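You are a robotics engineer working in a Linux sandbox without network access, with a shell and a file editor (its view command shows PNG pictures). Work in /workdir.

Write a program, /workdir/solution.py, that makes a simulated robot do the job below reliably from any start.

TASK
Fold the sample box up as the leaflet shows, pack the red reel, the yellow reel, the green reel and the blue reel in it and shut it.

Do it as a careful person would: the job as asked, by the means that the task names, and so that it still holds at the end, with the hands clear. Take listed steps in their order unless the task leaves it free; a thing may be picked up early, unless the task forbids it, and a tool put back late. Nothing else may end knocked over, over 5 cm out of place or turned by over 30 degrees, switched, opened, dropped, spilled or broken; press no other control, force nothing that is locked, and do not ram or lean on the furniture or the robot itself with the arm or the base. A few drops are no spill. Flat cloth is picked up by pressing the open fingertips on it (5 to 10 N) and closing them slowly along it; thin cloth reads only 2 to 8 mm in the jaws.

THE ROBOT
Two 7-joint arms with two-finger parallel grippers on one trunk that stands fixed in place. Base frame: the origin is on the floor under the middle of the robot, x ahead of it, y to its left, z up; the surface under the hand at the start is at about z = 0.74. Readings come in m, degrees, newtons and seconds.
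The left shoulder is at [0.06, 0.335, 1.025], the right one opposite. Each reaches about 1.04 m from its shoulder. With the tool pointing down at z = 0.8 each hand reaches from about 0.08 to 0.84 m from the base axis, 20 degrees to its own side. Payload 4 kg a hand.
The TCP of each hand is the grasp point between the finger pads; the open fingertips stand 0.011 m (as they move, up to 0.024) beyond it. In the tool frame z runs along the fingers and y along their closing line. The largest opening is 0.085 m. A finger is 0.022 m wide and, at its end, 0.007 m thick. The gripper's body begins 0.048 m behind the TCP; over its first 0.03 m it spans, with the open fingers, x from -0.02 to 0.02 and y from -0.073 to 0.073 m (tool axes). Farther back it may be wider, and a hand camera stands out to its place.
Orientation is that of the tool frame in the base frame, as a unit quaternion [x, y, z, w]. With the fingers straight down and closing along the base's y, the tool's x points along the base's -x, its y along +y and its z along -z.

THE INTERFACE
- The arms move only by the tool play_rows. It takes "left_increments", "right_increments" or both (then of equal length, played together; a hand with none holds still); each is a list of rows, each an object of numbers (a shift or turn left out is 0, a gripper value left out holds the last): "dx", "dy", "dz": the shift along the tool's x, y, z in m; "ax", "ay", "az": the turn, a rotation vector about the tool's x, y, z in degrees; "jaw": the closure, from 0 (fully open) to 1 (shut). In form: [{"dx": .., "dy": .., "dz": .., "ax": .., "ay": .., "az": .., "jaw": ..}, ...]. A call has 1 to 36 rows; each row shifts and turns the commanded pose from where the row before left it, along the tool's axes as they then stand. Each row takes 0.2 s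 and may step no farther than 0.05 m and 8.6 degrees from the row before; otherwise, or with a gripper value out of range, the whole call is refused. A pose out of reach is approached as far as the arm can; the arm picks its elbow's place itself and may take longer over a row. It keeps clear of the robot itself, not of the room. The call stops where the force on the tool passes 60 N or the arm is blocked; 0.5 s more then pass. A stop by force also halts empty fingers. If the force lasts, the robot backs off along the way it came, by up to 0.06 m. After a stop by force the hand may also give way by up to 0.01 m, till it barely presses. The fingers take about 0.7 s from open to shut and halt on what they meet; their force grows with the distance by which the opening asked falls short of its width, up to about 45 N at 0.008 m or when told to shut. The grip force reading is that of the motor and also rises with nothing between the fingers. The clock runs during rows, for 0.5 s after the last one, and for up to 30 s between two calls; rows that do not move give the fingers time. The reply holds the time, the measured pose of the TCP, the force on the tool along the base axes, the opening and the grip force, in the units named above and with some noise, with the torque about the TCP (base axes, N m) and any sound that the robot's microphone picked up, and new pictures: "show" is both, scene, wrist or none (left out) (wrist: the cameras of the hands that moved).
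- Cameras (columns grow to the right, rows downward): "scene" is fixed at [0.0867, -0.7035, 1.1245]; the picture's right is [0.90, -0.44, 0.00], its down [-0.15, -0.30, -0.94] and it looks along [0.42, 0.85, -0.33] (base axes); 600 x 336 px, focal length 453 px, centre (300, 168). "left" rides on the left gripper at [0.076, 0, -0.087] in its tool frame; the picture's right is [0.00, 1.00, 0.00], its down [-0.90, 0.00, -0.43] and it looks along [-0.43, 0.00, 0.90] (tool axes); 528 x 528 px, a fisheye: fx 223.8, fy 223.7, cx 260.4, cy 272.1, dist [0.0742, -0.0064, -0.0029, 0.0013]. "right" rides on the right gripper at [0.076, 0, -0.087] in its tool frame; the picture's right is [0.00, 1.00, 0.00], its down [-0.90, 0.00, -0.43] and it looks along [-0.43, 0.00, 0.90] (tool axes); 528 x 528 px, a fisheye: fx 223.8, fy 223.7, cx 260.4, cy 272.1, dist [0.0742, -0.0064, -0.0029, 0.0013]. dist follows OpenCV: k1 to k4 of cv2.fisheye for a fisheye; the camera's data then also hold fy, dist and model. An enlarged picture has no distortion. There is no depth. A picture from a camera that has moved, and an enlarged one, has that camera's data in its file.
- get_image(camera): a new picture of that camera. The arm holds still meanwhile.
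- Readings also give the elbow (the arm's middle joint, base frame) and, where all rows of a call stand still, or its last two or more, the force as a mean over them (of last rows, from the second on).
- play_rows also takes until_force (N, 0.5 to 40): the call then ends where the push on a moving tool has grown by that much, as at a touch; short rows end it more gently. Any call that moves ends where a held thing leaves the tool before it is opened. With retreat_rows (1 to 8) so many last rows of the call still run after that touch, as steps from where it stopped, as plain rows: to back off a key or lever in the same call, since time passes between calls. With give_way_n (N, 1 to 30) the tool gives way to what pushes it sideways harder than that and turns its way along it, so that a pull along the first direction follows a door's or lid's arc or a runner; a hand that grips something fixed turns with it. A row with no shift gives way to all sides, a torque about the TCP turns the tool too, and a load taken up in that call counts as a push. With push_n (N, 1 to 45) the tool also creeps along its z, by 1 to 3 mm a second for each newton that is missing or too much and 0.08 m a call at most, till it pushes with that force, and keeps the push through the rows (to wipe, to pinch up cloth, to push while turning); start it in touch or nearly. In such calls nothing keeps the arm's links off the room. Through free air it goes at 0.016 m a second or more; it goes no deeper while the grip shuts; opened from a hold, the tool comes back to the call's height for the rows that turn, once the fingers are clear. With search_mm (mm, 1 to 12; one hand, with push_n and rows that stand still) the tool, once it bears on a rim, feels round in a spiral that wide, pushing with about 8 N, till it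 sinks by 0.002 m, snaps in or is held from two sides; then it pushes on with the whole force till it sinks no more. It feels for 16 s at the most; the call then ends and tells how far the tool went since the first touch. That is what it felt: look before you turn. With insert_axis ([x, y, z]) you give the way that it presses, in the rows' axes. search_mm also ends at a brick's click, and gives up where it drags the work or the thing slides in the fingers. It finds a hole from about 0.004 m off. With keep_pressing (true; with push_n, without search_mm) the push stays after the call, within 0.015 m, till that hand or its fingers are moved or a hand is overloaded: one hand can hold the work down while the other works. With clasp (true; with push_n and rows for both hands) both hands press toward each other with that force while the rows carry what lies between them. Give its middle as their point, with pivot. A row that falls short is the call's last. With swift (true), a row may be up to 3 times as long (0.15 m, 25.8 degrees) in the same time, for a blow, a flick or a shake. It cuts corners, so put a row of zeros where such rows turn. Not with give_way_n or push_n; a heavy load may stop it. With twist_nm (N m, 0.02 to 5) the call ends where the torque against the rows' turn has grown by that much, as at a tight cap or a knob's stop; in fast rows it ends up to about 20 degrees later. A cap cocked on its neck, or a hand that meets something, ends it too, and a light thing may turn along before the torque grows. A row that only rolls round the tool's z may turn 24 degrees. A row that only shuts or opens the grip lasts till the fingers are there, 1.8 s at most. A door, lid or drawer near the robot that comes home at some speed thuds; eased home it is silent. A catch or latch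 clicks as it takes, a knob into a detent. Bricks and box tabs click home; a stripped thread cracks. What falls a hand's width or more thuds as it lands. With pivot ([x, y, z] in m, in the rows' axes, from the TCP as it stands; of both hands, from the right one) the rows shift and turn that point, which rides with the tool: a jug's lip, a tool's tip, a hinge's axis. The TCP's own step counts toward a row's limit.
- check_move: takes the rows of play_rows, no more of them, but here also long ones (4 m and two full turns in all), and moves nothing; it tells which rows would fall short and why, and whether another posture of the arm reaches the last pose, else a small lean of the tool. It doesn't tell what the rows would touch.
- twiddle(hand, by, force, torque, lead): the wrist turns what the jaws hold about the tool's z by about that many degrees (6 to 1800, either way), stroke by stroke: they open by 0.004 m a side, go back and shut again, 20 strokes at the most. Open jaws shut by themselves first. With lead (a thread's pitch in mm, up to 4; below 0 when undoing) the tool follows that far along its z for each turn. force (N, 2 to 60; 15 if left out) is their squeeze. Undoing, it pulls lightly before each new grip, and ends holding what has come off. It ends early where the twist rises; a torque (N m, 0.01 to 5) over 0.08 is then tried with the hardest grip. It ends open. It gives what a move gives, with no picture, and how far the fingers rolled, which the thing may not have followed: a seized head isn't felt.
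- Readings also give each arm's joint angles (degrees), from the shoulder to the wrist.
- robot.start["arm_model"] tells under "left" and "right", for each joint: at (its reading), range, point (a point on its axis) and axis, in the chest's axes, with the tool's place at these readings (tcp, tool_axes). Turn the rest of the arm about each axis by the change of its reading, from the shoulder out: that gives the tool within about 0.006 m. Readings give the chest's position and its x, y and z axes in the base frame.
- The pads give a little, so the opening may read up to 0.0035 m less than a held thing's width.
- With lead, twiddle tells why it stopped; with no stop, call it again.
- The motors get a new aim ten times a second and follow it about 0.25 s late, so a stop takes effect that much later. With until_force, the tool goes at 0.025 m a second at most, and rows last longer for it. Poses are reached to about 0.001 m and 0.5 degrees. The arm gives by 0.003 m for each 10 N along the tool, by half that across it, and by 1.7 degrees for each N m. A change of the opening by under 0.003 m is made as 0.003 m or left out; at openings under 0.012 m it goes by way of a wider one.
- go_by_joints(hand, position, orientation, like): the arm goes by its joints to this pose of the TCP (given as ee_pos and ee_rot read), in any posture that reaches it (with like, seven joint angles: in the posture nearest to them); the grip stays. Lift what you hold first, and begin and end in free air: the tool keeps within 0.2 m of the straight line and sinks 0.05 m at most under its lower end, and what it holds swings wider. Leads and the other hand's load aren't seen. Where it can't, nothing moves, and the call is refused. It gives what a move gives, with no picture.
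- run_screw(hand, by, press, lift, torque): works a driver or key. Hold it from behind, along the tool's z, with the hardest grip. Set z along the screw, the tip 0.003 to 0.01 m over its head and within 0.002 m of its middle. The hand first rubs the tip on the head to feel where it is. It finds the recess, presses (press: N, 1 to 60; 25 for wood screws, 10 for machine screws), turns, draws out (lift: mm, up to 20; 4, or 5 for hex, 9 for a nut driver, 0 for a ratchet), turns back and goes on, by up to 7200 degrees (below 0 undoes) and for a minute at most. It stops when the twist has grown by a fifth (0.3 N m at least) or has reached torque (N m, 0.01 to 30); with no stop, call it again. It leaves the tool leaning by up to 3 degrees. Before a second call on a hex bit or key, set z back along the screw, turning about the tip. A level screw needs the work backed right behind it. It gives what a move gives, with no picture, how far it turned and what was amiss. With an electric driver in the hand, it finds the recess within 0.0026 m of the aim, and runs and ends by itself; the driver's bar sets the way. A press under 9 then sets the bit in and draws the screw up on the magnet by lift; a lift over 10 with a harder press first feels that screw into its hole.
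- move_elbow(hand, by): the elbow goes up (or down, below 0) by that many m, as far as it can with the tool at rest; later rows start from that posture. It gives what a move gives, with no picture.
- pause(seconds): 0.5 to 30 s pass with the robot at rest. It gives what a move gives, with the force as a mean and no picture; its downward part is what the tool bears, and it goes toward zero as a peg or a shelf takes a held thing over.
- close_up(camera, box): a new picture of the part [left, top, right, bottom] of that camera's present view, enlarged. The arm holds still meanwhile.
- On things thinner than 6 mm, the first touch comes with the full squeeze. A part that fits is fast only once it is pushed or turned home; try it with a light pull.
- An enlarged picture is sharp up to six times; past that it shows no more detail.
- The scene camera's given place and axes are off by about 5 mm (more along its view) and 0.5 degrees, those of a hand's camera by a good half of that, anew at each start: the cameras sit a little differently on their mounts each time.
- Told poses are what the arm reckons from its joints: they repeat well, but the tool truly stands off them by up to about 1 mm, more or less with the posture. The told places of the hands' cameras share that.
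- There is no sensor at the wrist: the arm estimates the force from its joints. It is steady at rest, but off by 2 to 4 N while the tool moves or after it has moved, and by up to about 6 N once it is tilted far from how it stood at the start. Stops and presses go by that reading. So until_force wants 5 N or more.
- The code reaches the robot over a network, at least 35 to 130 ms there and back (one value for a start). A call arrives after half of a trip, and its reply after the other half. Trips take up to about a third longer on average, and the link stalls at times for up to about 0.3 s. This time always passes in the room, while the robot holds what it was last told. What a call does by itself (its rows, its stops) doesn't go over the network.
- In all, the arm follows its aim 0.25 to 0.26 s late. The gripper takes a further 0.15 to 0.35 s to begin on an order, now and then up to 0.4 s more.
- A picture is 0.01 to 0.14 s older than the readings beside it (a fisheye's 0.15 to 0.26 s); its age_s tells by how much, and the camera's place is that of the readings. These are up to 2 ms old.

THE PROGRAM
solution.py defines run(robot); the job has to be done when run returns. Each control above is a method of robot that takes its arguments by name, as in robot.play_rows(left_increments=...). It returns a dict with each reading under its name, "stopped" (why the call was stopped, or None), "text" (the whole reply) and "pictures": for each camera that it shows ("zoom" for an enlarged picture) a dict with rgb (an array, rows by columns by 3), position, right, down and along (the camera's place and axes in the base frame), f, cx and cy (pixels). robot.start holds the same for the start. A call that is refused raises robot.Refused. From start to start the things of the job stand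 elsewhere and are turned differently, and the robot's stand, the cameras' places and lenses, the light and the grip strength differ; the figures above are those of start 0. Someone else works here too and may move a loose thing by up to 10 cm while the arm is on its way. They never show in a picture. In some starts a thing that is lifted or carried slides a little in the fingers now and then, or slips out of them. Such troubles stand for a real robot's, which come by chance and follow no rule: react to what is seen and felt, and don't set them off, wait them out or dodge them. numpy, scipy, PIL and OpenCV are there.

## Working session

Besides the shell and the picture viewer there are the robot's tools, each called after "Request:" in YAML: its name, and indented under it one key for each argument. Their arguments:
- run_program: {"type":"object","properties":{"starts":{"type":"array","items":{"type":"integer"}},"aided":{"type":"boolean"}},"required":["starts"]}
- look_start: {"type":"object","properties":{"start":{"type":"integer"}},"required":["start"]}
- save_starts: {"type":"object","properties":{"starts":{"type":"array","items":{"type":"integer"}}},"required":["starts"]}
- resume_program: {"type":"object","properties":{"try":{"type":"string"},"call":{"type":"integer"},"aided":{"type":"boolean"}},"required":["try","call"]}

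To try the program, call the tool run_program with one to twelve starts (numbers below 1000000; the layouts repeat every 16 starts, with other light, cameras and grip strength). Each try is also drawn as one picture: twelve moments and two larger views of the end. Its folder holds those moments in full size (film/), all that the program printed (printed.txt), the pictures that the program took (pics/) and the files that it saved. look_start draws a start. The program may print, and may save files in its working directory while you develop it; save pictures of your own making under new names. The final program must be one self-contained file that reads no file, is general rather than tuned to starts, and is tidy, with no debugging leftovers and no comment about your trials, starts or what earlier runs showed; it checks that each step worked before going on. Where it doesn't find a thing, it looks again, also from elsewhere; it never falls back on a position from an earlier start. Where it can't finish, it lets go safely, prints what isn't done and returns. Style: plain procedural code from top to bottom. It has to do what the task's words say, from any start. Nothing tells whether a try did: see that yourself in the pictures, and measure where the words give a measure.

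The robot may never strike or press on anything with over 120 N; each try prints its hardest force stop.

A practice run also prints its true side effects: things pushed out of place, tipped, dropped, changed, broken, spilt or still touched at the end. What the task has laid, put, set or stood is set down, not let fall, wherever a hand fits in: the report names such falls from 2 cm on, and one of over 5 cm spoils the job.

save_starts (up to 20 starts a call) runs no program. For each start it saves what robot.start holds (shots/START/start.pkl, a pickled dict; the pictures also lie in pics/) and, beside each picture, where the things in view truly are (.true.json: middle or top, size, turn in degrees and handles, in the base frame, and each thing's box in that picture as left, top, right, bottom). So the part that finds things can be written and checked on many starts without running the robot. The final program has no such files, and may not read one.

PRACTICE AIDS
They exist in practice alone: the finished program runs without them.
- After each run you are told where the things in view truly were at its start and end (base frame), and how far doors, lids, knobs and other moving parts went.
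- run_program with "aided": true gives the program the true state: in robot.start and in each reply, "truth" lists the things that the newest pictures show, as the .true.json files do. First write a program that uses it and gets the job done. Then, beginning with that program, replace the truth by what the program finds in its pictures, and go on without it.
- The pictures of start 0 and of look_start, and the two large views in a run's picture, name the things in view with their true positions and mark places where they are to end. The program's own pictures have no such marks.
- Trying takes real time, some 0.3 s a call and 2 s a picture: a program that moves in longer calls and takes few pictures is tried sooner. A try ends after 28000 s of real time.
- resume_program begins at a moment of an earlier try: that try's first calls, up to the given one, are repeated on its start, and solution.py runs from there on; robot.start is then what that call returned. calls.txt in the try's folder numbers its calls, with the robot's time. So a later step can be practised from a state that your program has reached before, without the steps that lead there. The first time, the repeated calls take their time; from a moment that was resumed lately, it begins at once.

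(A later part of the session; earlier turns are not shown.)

```bash
cd /workdir; for d in $(ls -d runs/* | tail -4); do echo $d; cat $d/log.txt; ls $d; done
```

```text
runs/051_start0
== survey t=0
calls.txt
d001_survey.pkl
film
film.png
log.txt
pics
printed.txt
solution.py
state_survey.pkl
runs/051_start12
== survey t=0
calls.txt
d001_survey.pkl
film
film.png
log.txt
pics
printed.txt
solution.py
state_survey.pkl
runs/051_start3
== survey t=0
calls.txt
d001_survey.pkl
film
film.png
log.txt
pics
printed.txt
solution.py
state_survey.pkl
runs/051_start9
== survey t=0
calls.txt
d001_survey.pkl
film
film.png
log.txt
pics
printed.txt
solution.py
state_survey.pkl
```

```bash
cd /workdir && cat src/a_head.py src/b_move.py
```

```text
"""Fold the sample box as the leaflet shows, pack the four reels in it and shut it.

Lengths are in mm and angles in degrees. The box frame has its origin on the table under the middle
of the box's floor, with u across the blank away from the robot, v toward the lid and z up. A
direction in that frame is an angle from u. A hand's pose is (TCP, axes, opening) in the base frame.
"""
from types import SimpleNamespace

import cv2
import numpy as np
from scipy.ndimage import map_coordinates
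from scipy.optimize import least_squares
from scipy.spatial.transform import Rotation

HANDS = ("left", "right")
UP = np.array([0.0, 0.0, 1.0])
DOWN = np.diag([-1.0, 1.0, -1.0])
OPEN = 85
TIP = 11            # half the width of a fingertip
WRIST = 310         # from the TCP back to the wrist
REACH = 690         # from the shoulder to the wrist, with some bend left in the elbow
CARD = 3
REEL_RADIUS, REEL_HEIGHT = 27, 22
REEL_HUES = {"red": 358, "yellow": 45, "green": 148, "blue": 220}
REEL_SPOTS = {"red": (33, 33), "yellow": (-33, 33), "green": (33, -33), "blue": (-33, -33)}
SIDES = {"far": 1, "near": -1}
ENDS = {"front": -1, "back": 1}


def both_halves(half):
    return half + [(-u, v) for u, v in half[::-1]]


# The flat blank. For each panel: what it hangs on, a point of its crease, the direction from the
# crease to its free edge, and its outline.
PANELS = {
    "floor": (None, (0, 0), 0, both_halves([(86.5, -91.5), (86.5, 91.5)])),
    "front wall": ("floor", (0, -91.5), 270, both_halves([(88, -91.5), (88, -139.7)])),
    "wall top": ("front wall", (0, -139.7), 270, both_halves([(84.5, -139.7), (84.5, -146.5)])),
    "inner wall": ("wall top", (0, -146.5), 270,
                   both_halves([(84, -146.5), (81, -193), (66, -193), (65, -196), (33, -196), (32, -193)])),
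    "back wall": ("floor", (0, 91.5), 90, both_halves([(88, 91.5), (88, 139.7)])),
    "lid": ("back wall", (0, 139.7), 90, both_halves([(83.5, 139.7), (83.5, 312.6)])),
    "flap": ("lid", (0, 312.6), 90, both_halves([(78.5, 312.6), (67, 355)])),
}
for _side, _sign in SIDES.items():
    for _name, _parent, _crease, _outward, _outline in (
            ("side", "floor", (86.5, 0), 90 - 90 * _sign, [(86.5, -88.3), (135, -88.3), (135, 88.3), (86.5, 88.3)]),
            ("front ear", _side + " side", (110, -88.3), 270,
             [(89.5, -88.3), (89.5, -147), (123, -147), (133, -128), (133, -88.3)]),
            ("back ear", _side + " side", (110, 88.3), 90,
             [(90.5, 88.3), (90.5, 142.5), (125, 142.5), (134, 122), (134, 88.3)]),
            ("wing", "lid", (82, 226), 90 - 90 * _sign,
             [(82, 145), (92, 147.5), (103, 156), (114, 170), (124, 189), (124, 292), (82, 307)])):
        PANELS[f"{_side} {_name}"] = (_parent, (_sign * _crease[0], _crease[1]), _outward,
                                      [(_sign * u, v) for u, v in _outline])

S = SimpleNamespace()


class Setback(Exception):
    """A step went wrong; it may be tried again."""


class Unfinished(Exception):
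    """The job can't be finished."""


# ---------------------------------------------------------------- geometry

def unit(angle):
    return np.array([np.cos(np.radians(angle)), np.sin(np.radians(angle))])


def flat(angle):
    return np.append(unit(angle), 0)


def rot(axis, angle):
    return Rotation.from_rotvec(np.asarray(axis, float) * angle, degrees=True).as_matrix()


def to_base(points, box=None):
    x, y, z, yaw = S.box if box is None else box
    return np.asarray(points, float) @ rot(UP, yaw).T + [x, y, z]


def to_box(points):
    return (np.asarray(points, float) - S.box[:3]) @ rot(UP, S.box[3])


def folded(name, points, angles):
    """Where points of a flat panel are, in the box frame, with the creases at these angles."""
    points = np.asarray(points, float)
    while name != "floor":
        parent, crease, outward, _ = PANELS[name]
        pivot = np.append(crease, CARD / 2)
        points = (points - pivot) @ rot(flat(outward - 90), angles[name]).T + pivot
        name = parent
    return points


def rim(name, spacing):
    """Points all round a flat panel, and the outward normal at each."""
    corners = np.array(PANELS[name][3], float)
    following = np.roll(corners, -1, axis=0)
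    sense = np.sign(np.sum(corners[:, 0] * following[:, 1] - corners[:, 1] * following[:, 0]))
    points, normals = [], []
    for a, b in zip(corners, following):
        length = np.linalg.norm(b - a)
        count = int(np.ceil(length / spacing))
        points += [[*(a + (b - a) * (i + 0.5) / count), 0] for i in range(count)]
        normals += [np.array([b[1] - a[1], a[0] - b[0], 0]) * sense / length] * count
    return np.array(points), np.array(normals)


# ---------------------------------------------------------------- moving

def other(hand):
    return "right" if hand == "left" else "left"


def finger_length(width):
    """How far the fingertips stand beyond the TCP at this opening."""
    return np.interp(width, [0, 17, 34, 51, 68, 85], [24, 24.3, 23.2, 20.5, 16.7, 11])


def pose(u, v, z, yaw, lean=0, toward=0, width=0):
    """Fingertips at a place in the box frame, pointing down but for a lean of the wrist toward a direction."""
    axes = rot(UP, S.box[3]) @ rot(flat(toward + 90), lean) @ rot(UP, yaw) @ DOWN
    return to_base([u, v, z]) - axes[:, 2] * finger_length(width), axes, width


def stroke(crease, outward, yaw, places, width=0):
    """Poses that put the fingertips' inner lower edge at (beyond the crease, height[, inward lean])."""
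    poses = []
    for beyond, z, *lean in places:
        c, s = unit(sum(lean))
        u, v = crease + unit(outward) * (beyond + TIP * c)
        poses.append(pose(u, v, z + TIP * s, yaw, sum(lean), outward + 180, width))
    return poses


def shifted(start, by, width=None):
    return start[0] + by, start[1], start[2] if width is None else width


def measured(hand):
    return (np.array(S.reply[hand + "_ee_pos"]) * 1000, Rotation.from_quat(S.reply[hand + "_ee_rot"]).as_matrix(),
            S.reply[hand + "_gripper_width"] * 1000)


def fingertips(hand):
    tcp, axes, width = measured(hand)
    return to_box(tcp + axes[:, 2] * finger_length(width))


def force(hand):
    return np.array(S.reply[hand + "_force"])


def stretch(hand, goal):
    """The distance from the shoulder to the wrist in this pose."""
    return np.linalg.norm(goal[0] - goal[1][:, 2] * WRIST - S.shoulders[hand])


def turn_between(first, second):
    return Rotation.from_matrix(first[1].T @ second[1]).as_rotvec(degrees=True)


def fill_in(paths, step):
    """Poses of the hands, one set a row, from where they are aimed through their paths."""
    trail, last = [], S.aim
    for goals in zip(*paths.values()):
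        goals = dict(zip(paths, goals))
        count = max(max(np.linalg.norm(goal[0] - last[hand][0]) / step,
                        np.linalg.norm(turn_between(last[hand], goal)) / 8) for hand, goal in goals.items())
        for share in np.linspace(0, 1, max(int(np.ceil(count - 1e-6)), 1) + 1)[1:]:
            trail.append({hand: (last[hand][0] + (goal[0] - last[hand][0]) * share,
                                 last[hand][1] @ rot(turn_between(last[hand], goal), share), goal[2])
                          for hand, goal in goals.items()})
        last = goals
    return trail


def row(first, second):
    change = np.append(first[1].T @ (second[0] - first[0]) / 1000, turn_between(first, second))
    return {**dict(zip(("dx", "dy", "dz", "ax", "ay", "az"), map(float, change))), "jaw": float(1 - second[2] / OPEN)}


def move(step=40, carrying=False, **paths):
    """Move the named hands through their lists of poses, together."""
    trail = fill_in(paths, step)
    while trail:
        part = [S.aim] + trail[:36]
        rows = {hand + "_increments": [row(a[hand], b[hand]) for a, b in zip(part, part[1:])] for hand in paths}
        S.reply = S.robot.play_rows(**rows)
        note(S.reply)  #DEV
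        text, stopped = S.reply["text"], S.reply["stopped"]
        short = [hand for hand in paths if hand + " hand out of reach" in text]
        for hand in HANDS:
            goal = part[-1].get(hand, S.aim[hand])
            rebased = hand in short or (stopped and hand in paths)
            S.aim = {**S.aim, hand: (*measured(hand)[:2], goal[2]) if rebased else goal}
        if not stopped:
            if any(np.linalg.norm(S.aim[hand][0] - part[-1][hand][0]) > 10 for hand in short):
                raise Setback("a hand fell short of its aim")
            trail = trail[36:]
        elif carrying or "left the tool" not in text:
            raise Setback(stopped)
        else:
            trail = fill_in({hand: [poses[hand] for poses in trail[int(text.split("stopped in row")[1].split()[0]) - 1:]]
                             for hand in paths}, step)


def wait(seconds):
    S.reply = S.robot.pause(seconds=seconds)


def heading(hand):
    """The hand's yaw in the box frame, counted within the range that its wrist can turn through."""
    axes = S.aim[hand][1]
    yaw = np.degrees(np.arctan2(-axes[1, 0] - axes[0, 1], axes[1, 1] - axes[0, 0]))
    lowest = -40 if hand == "left" else -320
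    return (yaw - lowest) % 360 + lowest - S.box[3]


def lift_hands(height):
    """Raise both hands to at least this height and point them straight down."""
    let_up()
    paths = {}
    for hand in HANDS:
        u, v, z = to_box(S.aim[hand][0] + S.aim[hand][1][:, 2] * finger_length(S.aim[hand][2]))
        paths[hand] = [shifted(S.aim[hand], UP * max(70 - z, 0)),
                       pose(u, v, max(z, height), heading(hand), width=S.aim[hand][2])]
    return paths


def travel(height=100, carrying=False, **goals):
    """Bring the hands over (u, v) with a yaw and an opening. They turn or swap sides well apart."""
    paths = lift_hands(height)
    starts = {hand: to_box(paths[hand][-1][0])[:2] for hand in HANDS}
    ends = {hand: np.array(goals[hand][:2]) for hand in HANDS}
    gaps = np.linspace(starts["left"] - starts["right"], ends["left"] - ends["right"], 20)
    distances = np.linalg.norm(gaps, axis=1)
    turning = any(abs(goals[hand][2] - heading(hand)) > 20 for hand in HANDS)
    if distances.min() < (280 if turning else min(distances[0], distances[-1], 200) - 20):
        leftward = unit(90 - S.box[3])
        spread = max(280 - gaps[10] @ leftward, 0) / 2 * leftward
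        for hand, sign in zip(HANDS, (1, -1)):
            u, v = (starts[hand] + ends[hand]) / 2 + sign * spread
            paths[hand] += [pose(u, v, height, yaw, width=S.aim[hand][2])
                            for yaw in np.linspace(heading(hand), goals[hand][2], 4)]
            paths[hand] += [pose(*ends[hand], height, goals[hand][2], width=goals[hand][3])] * 2
    else:
        for hand in HANDS:
            places = np.linspace([*starts[hand], heading(hand)], goals[hand][:3], 4)[[1, 2, 3, 3]]
            paths[hand] += [pose(u, v, height, yaw, width=goals[hand][3]) for u, v, yaw in places]
    move(carrying=carrying, **paths)


def press(hand, u, v, yaw, lean, toward, newtons, level=CARD, width=OPEN):
    """Press the open fingertips on the box with a force, to hold it while the other hand works."""
    over = [pose(u, v, level + z, yaw, lean, toward, width) for z in (65, 25, 25)]
    move(step=20, **{hand: over})
    unloaded = force(hand)
    S.pressing[hand] = shifted(over[-1], -18 * UP)
    move(step=5, **{hand: [shifted(over[-1], -15 * UP), shifted(over[-1], -31 * UP)]})
    for _ in range(6):
        load = force(hand) - unloaded
        if abs(load[2] - newtons) < 2.5:
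            break
        move(step=5, **{hand: [shifted(S.aim[hand], (load - newtons * UP) / [3, 3, 2.6])]})
    say("press", hand)  #DEV
    if abs(load[2] - newtons) > 8 or abs(fingertips(hand)[2] - level) > 7:
        raise Setback("the holding hand did not come to rest on the box")


def let_up():
    """Take a holding hand's load off the box."""
    for hand in list(S.pressing):
        move(step=10, **{hand: [S.pressing.pop(hand)]})
```

```bash
cd /workdir && cat src/c_see.py src/z_dev.py && cat mk2 lg
```

```text
# ---------------------------------------------------------------- seeing

def as_view(hand, picture):
    """A hand camera's picture with its warmth: about 0 on the grey table and 0.17 on the brown card."""
    rgb = picture["rgb"].astype(np.float32)
    soft = cv2.GaussianBlur(rgb, (0, 0), 1.0)
    return SimpleNamespace(
        hand=hand, lens=picture, rgb=rgb, soft=soft, light=soft.mean(axis=2),
        warmth=(soft[..., 0] - soft[..., 2]) / (soft.sum(axis=2) + 1),
        position=np.array(picture["position"]) * 1000,
        axes=np.array([picture["right"], picture["down"], picture["along"]]).T)


def snap(hand):
    reply = S.robot.get_image(camera=hand)
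    note_truth(reply)  #DEV
    return as_view(hand, reply["pictures"][hand])


def project(view, points, mount=None):
    """Pixels of base-frame points. The mount is the camera's shift and turn from where it is told to be."""
    mount = S.mounts[view.hand] if mount is None else mount
    x, y, z = np.moveaxis(((points - view.position) @ view.axes - mount[:3]) @ rot(mount[3:], 1), -1, 0)
    radius = np.hypot(x, y) + 1e-9
    angle = np.minimum(np.arctan2(radius, z), 1.5)
    bent = angle * np.polyval([*view.lens["dist"][::-1], 1], angle ** 2) / radius
    return np.stack([view.lens["cx"] + view.lens["f"] * bent * x, view.lens["cy"] + view.lens["fy"] * bent * y], -1)


def sample(image, pixels):
    return map_coordinates(image, [pixels[..., 1], pixels[..., 0]], order=1)


def in_sight(view, pixels):
    return np.hypot(pixels[..., 0] - view.lens["cx"], pixels[..., 1] - view.lens["cy"]) < 240


def table_grid(centre, half, step):
    """Points of a level square round the centre, with x along the columns and y along the rows."""
    offsets = np.arange(-half, half + 1, step)
    return centre + np.stack([*np.meshgrid(offsets, offsets), np.zeros((len(offsets),) * 2)], -1)


def silhouette(view):
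    """Points of the box's outline in this view (box frame), with the outward direction in the picture."""
    eye = to_box(view.position)
    cover = np.zeros(view.light.shape, np.uint8)
    points, beyond = [], []
    for name in PANELS:
        edge, normal = rim(name, 6)
        low, high, out = (folded(name, edge + shift, S.angles) for shift in (0, UP * CARD, normal))
        for face in (low, high):
            cv2.fillPoly(cover, [np.round(project(view, to_base(face))).astype(np.int32)], 1)
        seen_face = high if (eye - low[0]) @ (high[0] - low[0]) > 0 else low
        cut_shows = np.sum((eye - low) * (out - low), axis=1) > 0
        points.append(np.where(cut_shows[:, None], (low + high) / 2, seen_face))
        beyond.append(np.stack([out - low, np.cross(out - low, high - low) / CARD], 1))
    points, beyond = np.concatenate(points), np.concatenate(beyond)
    pixels = project(view, to_base(points))
    out, along = (project(view, to_base(points + beyond[:, i])) - pixels for i in (0, 1))
    normals = along[:, ::-1] * [1, -1] / (np.linalg.norm(along, axis=1, keepdims=True) + 1e-9)
    spread = np.sum(normals * out, axis=1)
    normals *= np.sign(spread)[:, None]
    keep = in_sight(view, pixels) & (np.abs(spread) > 0.15)
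    for distance in (4, 8):
        keep &= sample(cover, np.round(pixels + normals * distance)) == 0
    return points[keep], pixels[keep], normals[keep]


def card_edges(view, window):
    """Match the outline with steps from card to table within the window (pixels).

    Gives the matched points, where they are seen, their normals, and how many points were in plain view.
    """
    points, pixels, normals = silhouette(view)
    offsets = np.arange(-window - 5, window + 5.1, 0.5)
    line = pixels[:, None] + normals[:, None] * offsets[:, None]
    warmth, light, brown = (sample(image, line) for image in
                            (view.warmth, view.light, view.soft[..., 0] - view.soft[..., 2]))
    inner, outer = warmth[:, 4:-16], warmth[:, 16:-4]
    plausible = (inner - outer > 0.07) & (inner > 0.1) & (inner < 0.3) & (np.abs(outer) < 0.1)
    plausible &= (light[:, 16:-4] > 0.4 * light[:, 4:-16]) & (light[:, 4:-16] > 25)
    step = np.where(plausible, brown[:, 7:-13] - brown[:, 13:-7], 0)
    rows, best = np.arange(len(points)), step.argmax(axis=1)
    profile = brown[rows[:, None], best[:, None] + np.arange(21)]
    inside, outside = profile[:, 3:5].mean(axis=1), profile[:, -5:-3].mean(axis=1)
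    share = np.clip((profile[:, 5:16] - outside[:, None]) / np.maximum(inside - outside, 1)[:, None], 0, 1)
    shift = offsets[best + 5] - 0.25 + 0.5 * share.sum(axis=1)
    found = step[rows, best] > 5
    plain = light.min(axis=1) > 0.35 * light.max(axis=1)
    return points[found], (pixels + normals * shift[:, None])[found], normals[found], np.sum(plain | found)


def fit_box(views, windows, calibrate=False):
    """Move the model onto the edges in the views. Gives the share of the outline that then fits.

    While calibrating, the table's height and the cameras' mounts are fitted too.
    """
    guess = np.concatenate([S.box, S.mounts["left"], S.mounts["right"]])
    doubt = np.array([30, 30, 10, 10] + [2.5, 2.5, 2.5, 0.3, 0.3, 0.3] * 2)
    free = np.arange(16) if calibrate else np.array([0, 1, 3])
    change = np.zeros(len(free))

    def unpack(change):
        values = guess.copy()
        values[free] += change
        return values[:4], {"left": values[4:10], "right": values[10:]}

    def misfits(change):
        box, mounts = unpack(change)
        parts = []
        for view, (points, seen, normals, _) in zip(views, matches):
            off = np.sum((project(view, to_base(points, box), mounts[view.hand]) - seen) * normals, axis=1)
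            parts.append(off / (0.5 + 0.03 * points[:, 2]))
        return np.concatenate(parts)

    def cost(change):
        off = misfits(change)
        return np.append(np.sign(off) * np.sqrt(np.log1p((off / softness) ** 2)) * softness, change / doubt[free])

    for window in windows:
        matches, softness = [card_edges(view, window) for view in views], window / 2
        change = least_squares(cost, change, diff_step=None, x_scale=doubt[free], max_nfev=25).x
        S.box, S.mounts = unpack(change)
    fitting = np.sum(np.abs(misfits(change)) < 3)
    S.last_fit = (fitting, sum(match[3] for match in matches), np.median(np.abs(misfits(change))) if fitting else 9)  #DEV
    return fitting / max(sum(match[3] for match in matches), 40)


def search_box(views, distance, turn):
    """Put the model where its shape best matches the brown of the views, within a distance and a turn."""
    step, size = 4, 100
    maps = []
    for view in views:
        pixels = project(view, table_grid(S.box[:3], (size + distance // step) * step, step))
        brown = np.interp(sample(view.warmth, pixels), [0.05, 0.14, 0.26, 0.34], [-1, 1, 1, 0])
        maps.append((brown * in_sight(view, pixels) * (sample(view.light, pixels) > 30)).astype(np.float32))
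    faces = [folded(name, rim(name, 20)[0], S.angles) for name in PANELS]
    best = (-np.inf, S.box)
    for yaw in S.box[3] + np.arange(-turn, turn + 1, 2):
        score = 0
        for view, brown in zip(views, maps):
            eye = view.position - S.box[:3]
            shape = np.zeros((2 * size + 1,) * 2, np.float32)
            for face in faces:
                face = face @ rot(UP, yaw).T
                shadow = eye + (face - eye) * eye[2] / np.maximum(eye[2] - face[:, 2:], 30)
                cv2.fillPoly(shape, [np.round(shadow[:, :2] / step + size).astype(np.int32)], 1)
            score = score + cv2.matchTemplate(brown, shape - cv2.blur(shape, (15, 15)), cv2.TM_CCORR)
        row, column = np.unravel_index(score.argmax(), score.shape)
        if score.max() > best[0]:
            shift = (np.array([column, row]) - distance // step) * step
            best = (score.max(), np.array([*(S.box[:2] + shift), S.box[2], yaw]))
    S.box = best[1]


def locate_box(views):
    """Follow the box in the views. Tells whether it was found."""
    before = S.box
    if fit_box(views, (6, 3)) > 0.55:
        return True
    S.box = before
    search_box(views, 160, 40)
    if fit_box(views, (12, 6, 3)) > 0.55:
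        return True
    S.box = before
    return False


def crease_angle(view, name, candidates):
    """The angle of a crease at which the panel's free edges lie on the sharpest lines of the view."""
    _, crease, outward, _ = PANELS[name]
    edge, _ = rim(name, 2)
    edge = edge[(edge[:, :2] - crease) @ unit(outward) > 15] + UP * CARD / 2
    level = np.log(cv2.GaussianBlur(view.rgb.mean(axis=2), (0, 0), 0.7) + 10)
    sharpness = np.minimum(np.hypot(*np.gradient(level)), 0.12)
    sharpness = cv2.GaussianBlur(sharpness * (view.warmth > 0.05), (0, 0), 1.0)
    scores = [sample(sharpness, project(view, to_base(folded(name, edge, {**S.angles, name: angle})))).mean()
              for angle in candidates]
    S.last_scores = scores  #DEV
    return float(candidates[int(np.argmax(scores))])


import pickle, os, time
VERBOSE=False
SHORT={'right side':'far side','left side':'near side','right front ear':'far front ear','left front ear':'near front ear','right back ear':'far back ear','left back ear':'near back ear','front wall':'front wall','wall top':'wall top','inner wall':'inner wall','back wall':'back wall','lid':'lid','lid flap':'flap','right lid wing':'far wing','left lid wing':'near wing'}
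ABBR={n:''.join(w[0] for w in n.split()).upper() for n in SHORT.values()}; ABBR.update({'far wing':'FWG','near wing':'NWG','lid':'LID','flap':'FLAP'})
TRUE={}; LAST={}; THINGS={}
def log(*a):
    with open('log.txt','a') as f: print(*a,file=f)
def note_truth(r):
    for t in r.get('truth',[]):
        THINGS[t['name']]=t
        n=t['name'][11:]
        if t['name'].startswith('sample box') and n in SHORT: TRUE[SHORT[n]]=t['now']
        if t['name']=='sample box': TRUE['box']=np.array([*(np.array(t['centre'])*1000),t['yaw']])
def changes():
    s=''
    for n,a in TRUE.items():
        if n=='box':
            if n not in LAST or np.abs(a-LAST[n]).max()>1.1: s+=' box(%.0f %.0f %.0f %.0f)'%tuple(a); LAST[n]=a
        elif abs(a-LAST.get(n,0))>=1.5: s+=' %s=%.0f'%(ABBR[n],a); LAST[n]=a
    return s
def say(tag,h):
    r=S.reply; w=r[h+'_gripper_width']*1000
    log('%s %s(%.1f %.1f %.1f) F(%.0f %.0f %.0f) j6=%.0f'%(tag,h[0].upper(),*fingertips(h),*(force(h)@rot(UP,S.box[3])),r[h+'_joint angles'][5])+(' w%.0f'%w if 1.5<w<80 else '')+changes())
def say_fit(tag,names=()):
    e=S.box-TRUE.get('box',S.box)
    log('%s fit %d/%d %.2f err(%.1f %.1f %.1f)'%(tag,*S.last_fit,e[0],e[1],e[3]),' '.join('%s:%.0f/%.0f'%(ABBR[n],S.angles[n],TRUE.get(n,-99)) for n in names),changes())
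def note(r):
    note_truth(r)
    extra=[l for l in r['text'].split('\n') if not l.startswith(('t:','left_','right_','chest','left joints','right joints','stops so','picture','scene','left:','right:','truth')) and 'as much as was asked' not in l and l.strip()]
    if extra: log('   #t%.0f'%r['t'],[e[:170] for e in extra])
DUMPS=[0]
def dump(kind,views,extra=None):
    DUMPS[0]+=1
    pickle.dump(dict(kind=kind,extra=extra,pics=[(v.hand,v.lens) for v in views],box=S.box,angles=dict(S.angles),mounts=dict(S.mounts),true=dict(TRUE),things=dict(THINGS)),open('d%03d_%s.pkl'%(DUMPS[0],kind),'wb'))
def dev_stage(step):
    log('==',step.__name__,'t=%.0f'%S.reply['t'])
    pickle.dump({k:v for k,v in vars(S).items() if k not in('robot','reply')},open('state_%s.pkl'%step.__name__,'wb'))
def dev_steps(steps):
    names=[s.__name__ for s in steps]
    if RESUME:
        vars(S).update(pickle.loads(RESUME[1])); steps=steps[names.index(RESUME[0]):]; names=names[names.index(RESUME[0]):]
    return steps[:names.index(UNTIL)+1] if UNTIL else steps
#!/usr/bin/env python
"""mk2 final | mk2 dev [until=STEP] [from=RUN:STEP] [extra=FILE]"""
import sys,glob,ast,re
src=''.join(open(f).read() for f in sorted(glob.glob('/workdir/src/[a-y]_*.py')))
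o=dict(a.split('=') for a in sys.argv[2:])
if sys.argv[1]=='final':
    src=''.join(l for l in src.splitlines(True) if not l.rstrip().endswith('#DEV'))
else:
    src+=open('/workdir/src/z_dev.py').read()+'UNTIL=%r\n'%o.get('until')
    if 'from' in o:
        run,step=o['from'].split(':'); d=glob.glob('/workdir/runs/%s*'%run)[0]
        src+='RESUME=(%r,%r)\n'%(step,open(d+'/state_%s.pkl'%step,'rb').read())
        t=float(re.search(r'== %s t=(\d+)'%step,open(d+'/log.txt').read()).group(1))
        c=[l.split() for l in open(d+'/calls.txt') if l.split()[0].isdigit()]
        print(d,'resume at call',[x for x in c if abs(float(x[1])-t)<=0.7])
    else: src+='RESUME=None\n'
    if 'extra' in o: src+=open(o['extra']).read()
ast.parse(src); open('/workdir/solution.py','w').write(src)
#!/bin/bash
cat $(ls -d /workdir/runs/* | tail -1)/log.txt
```

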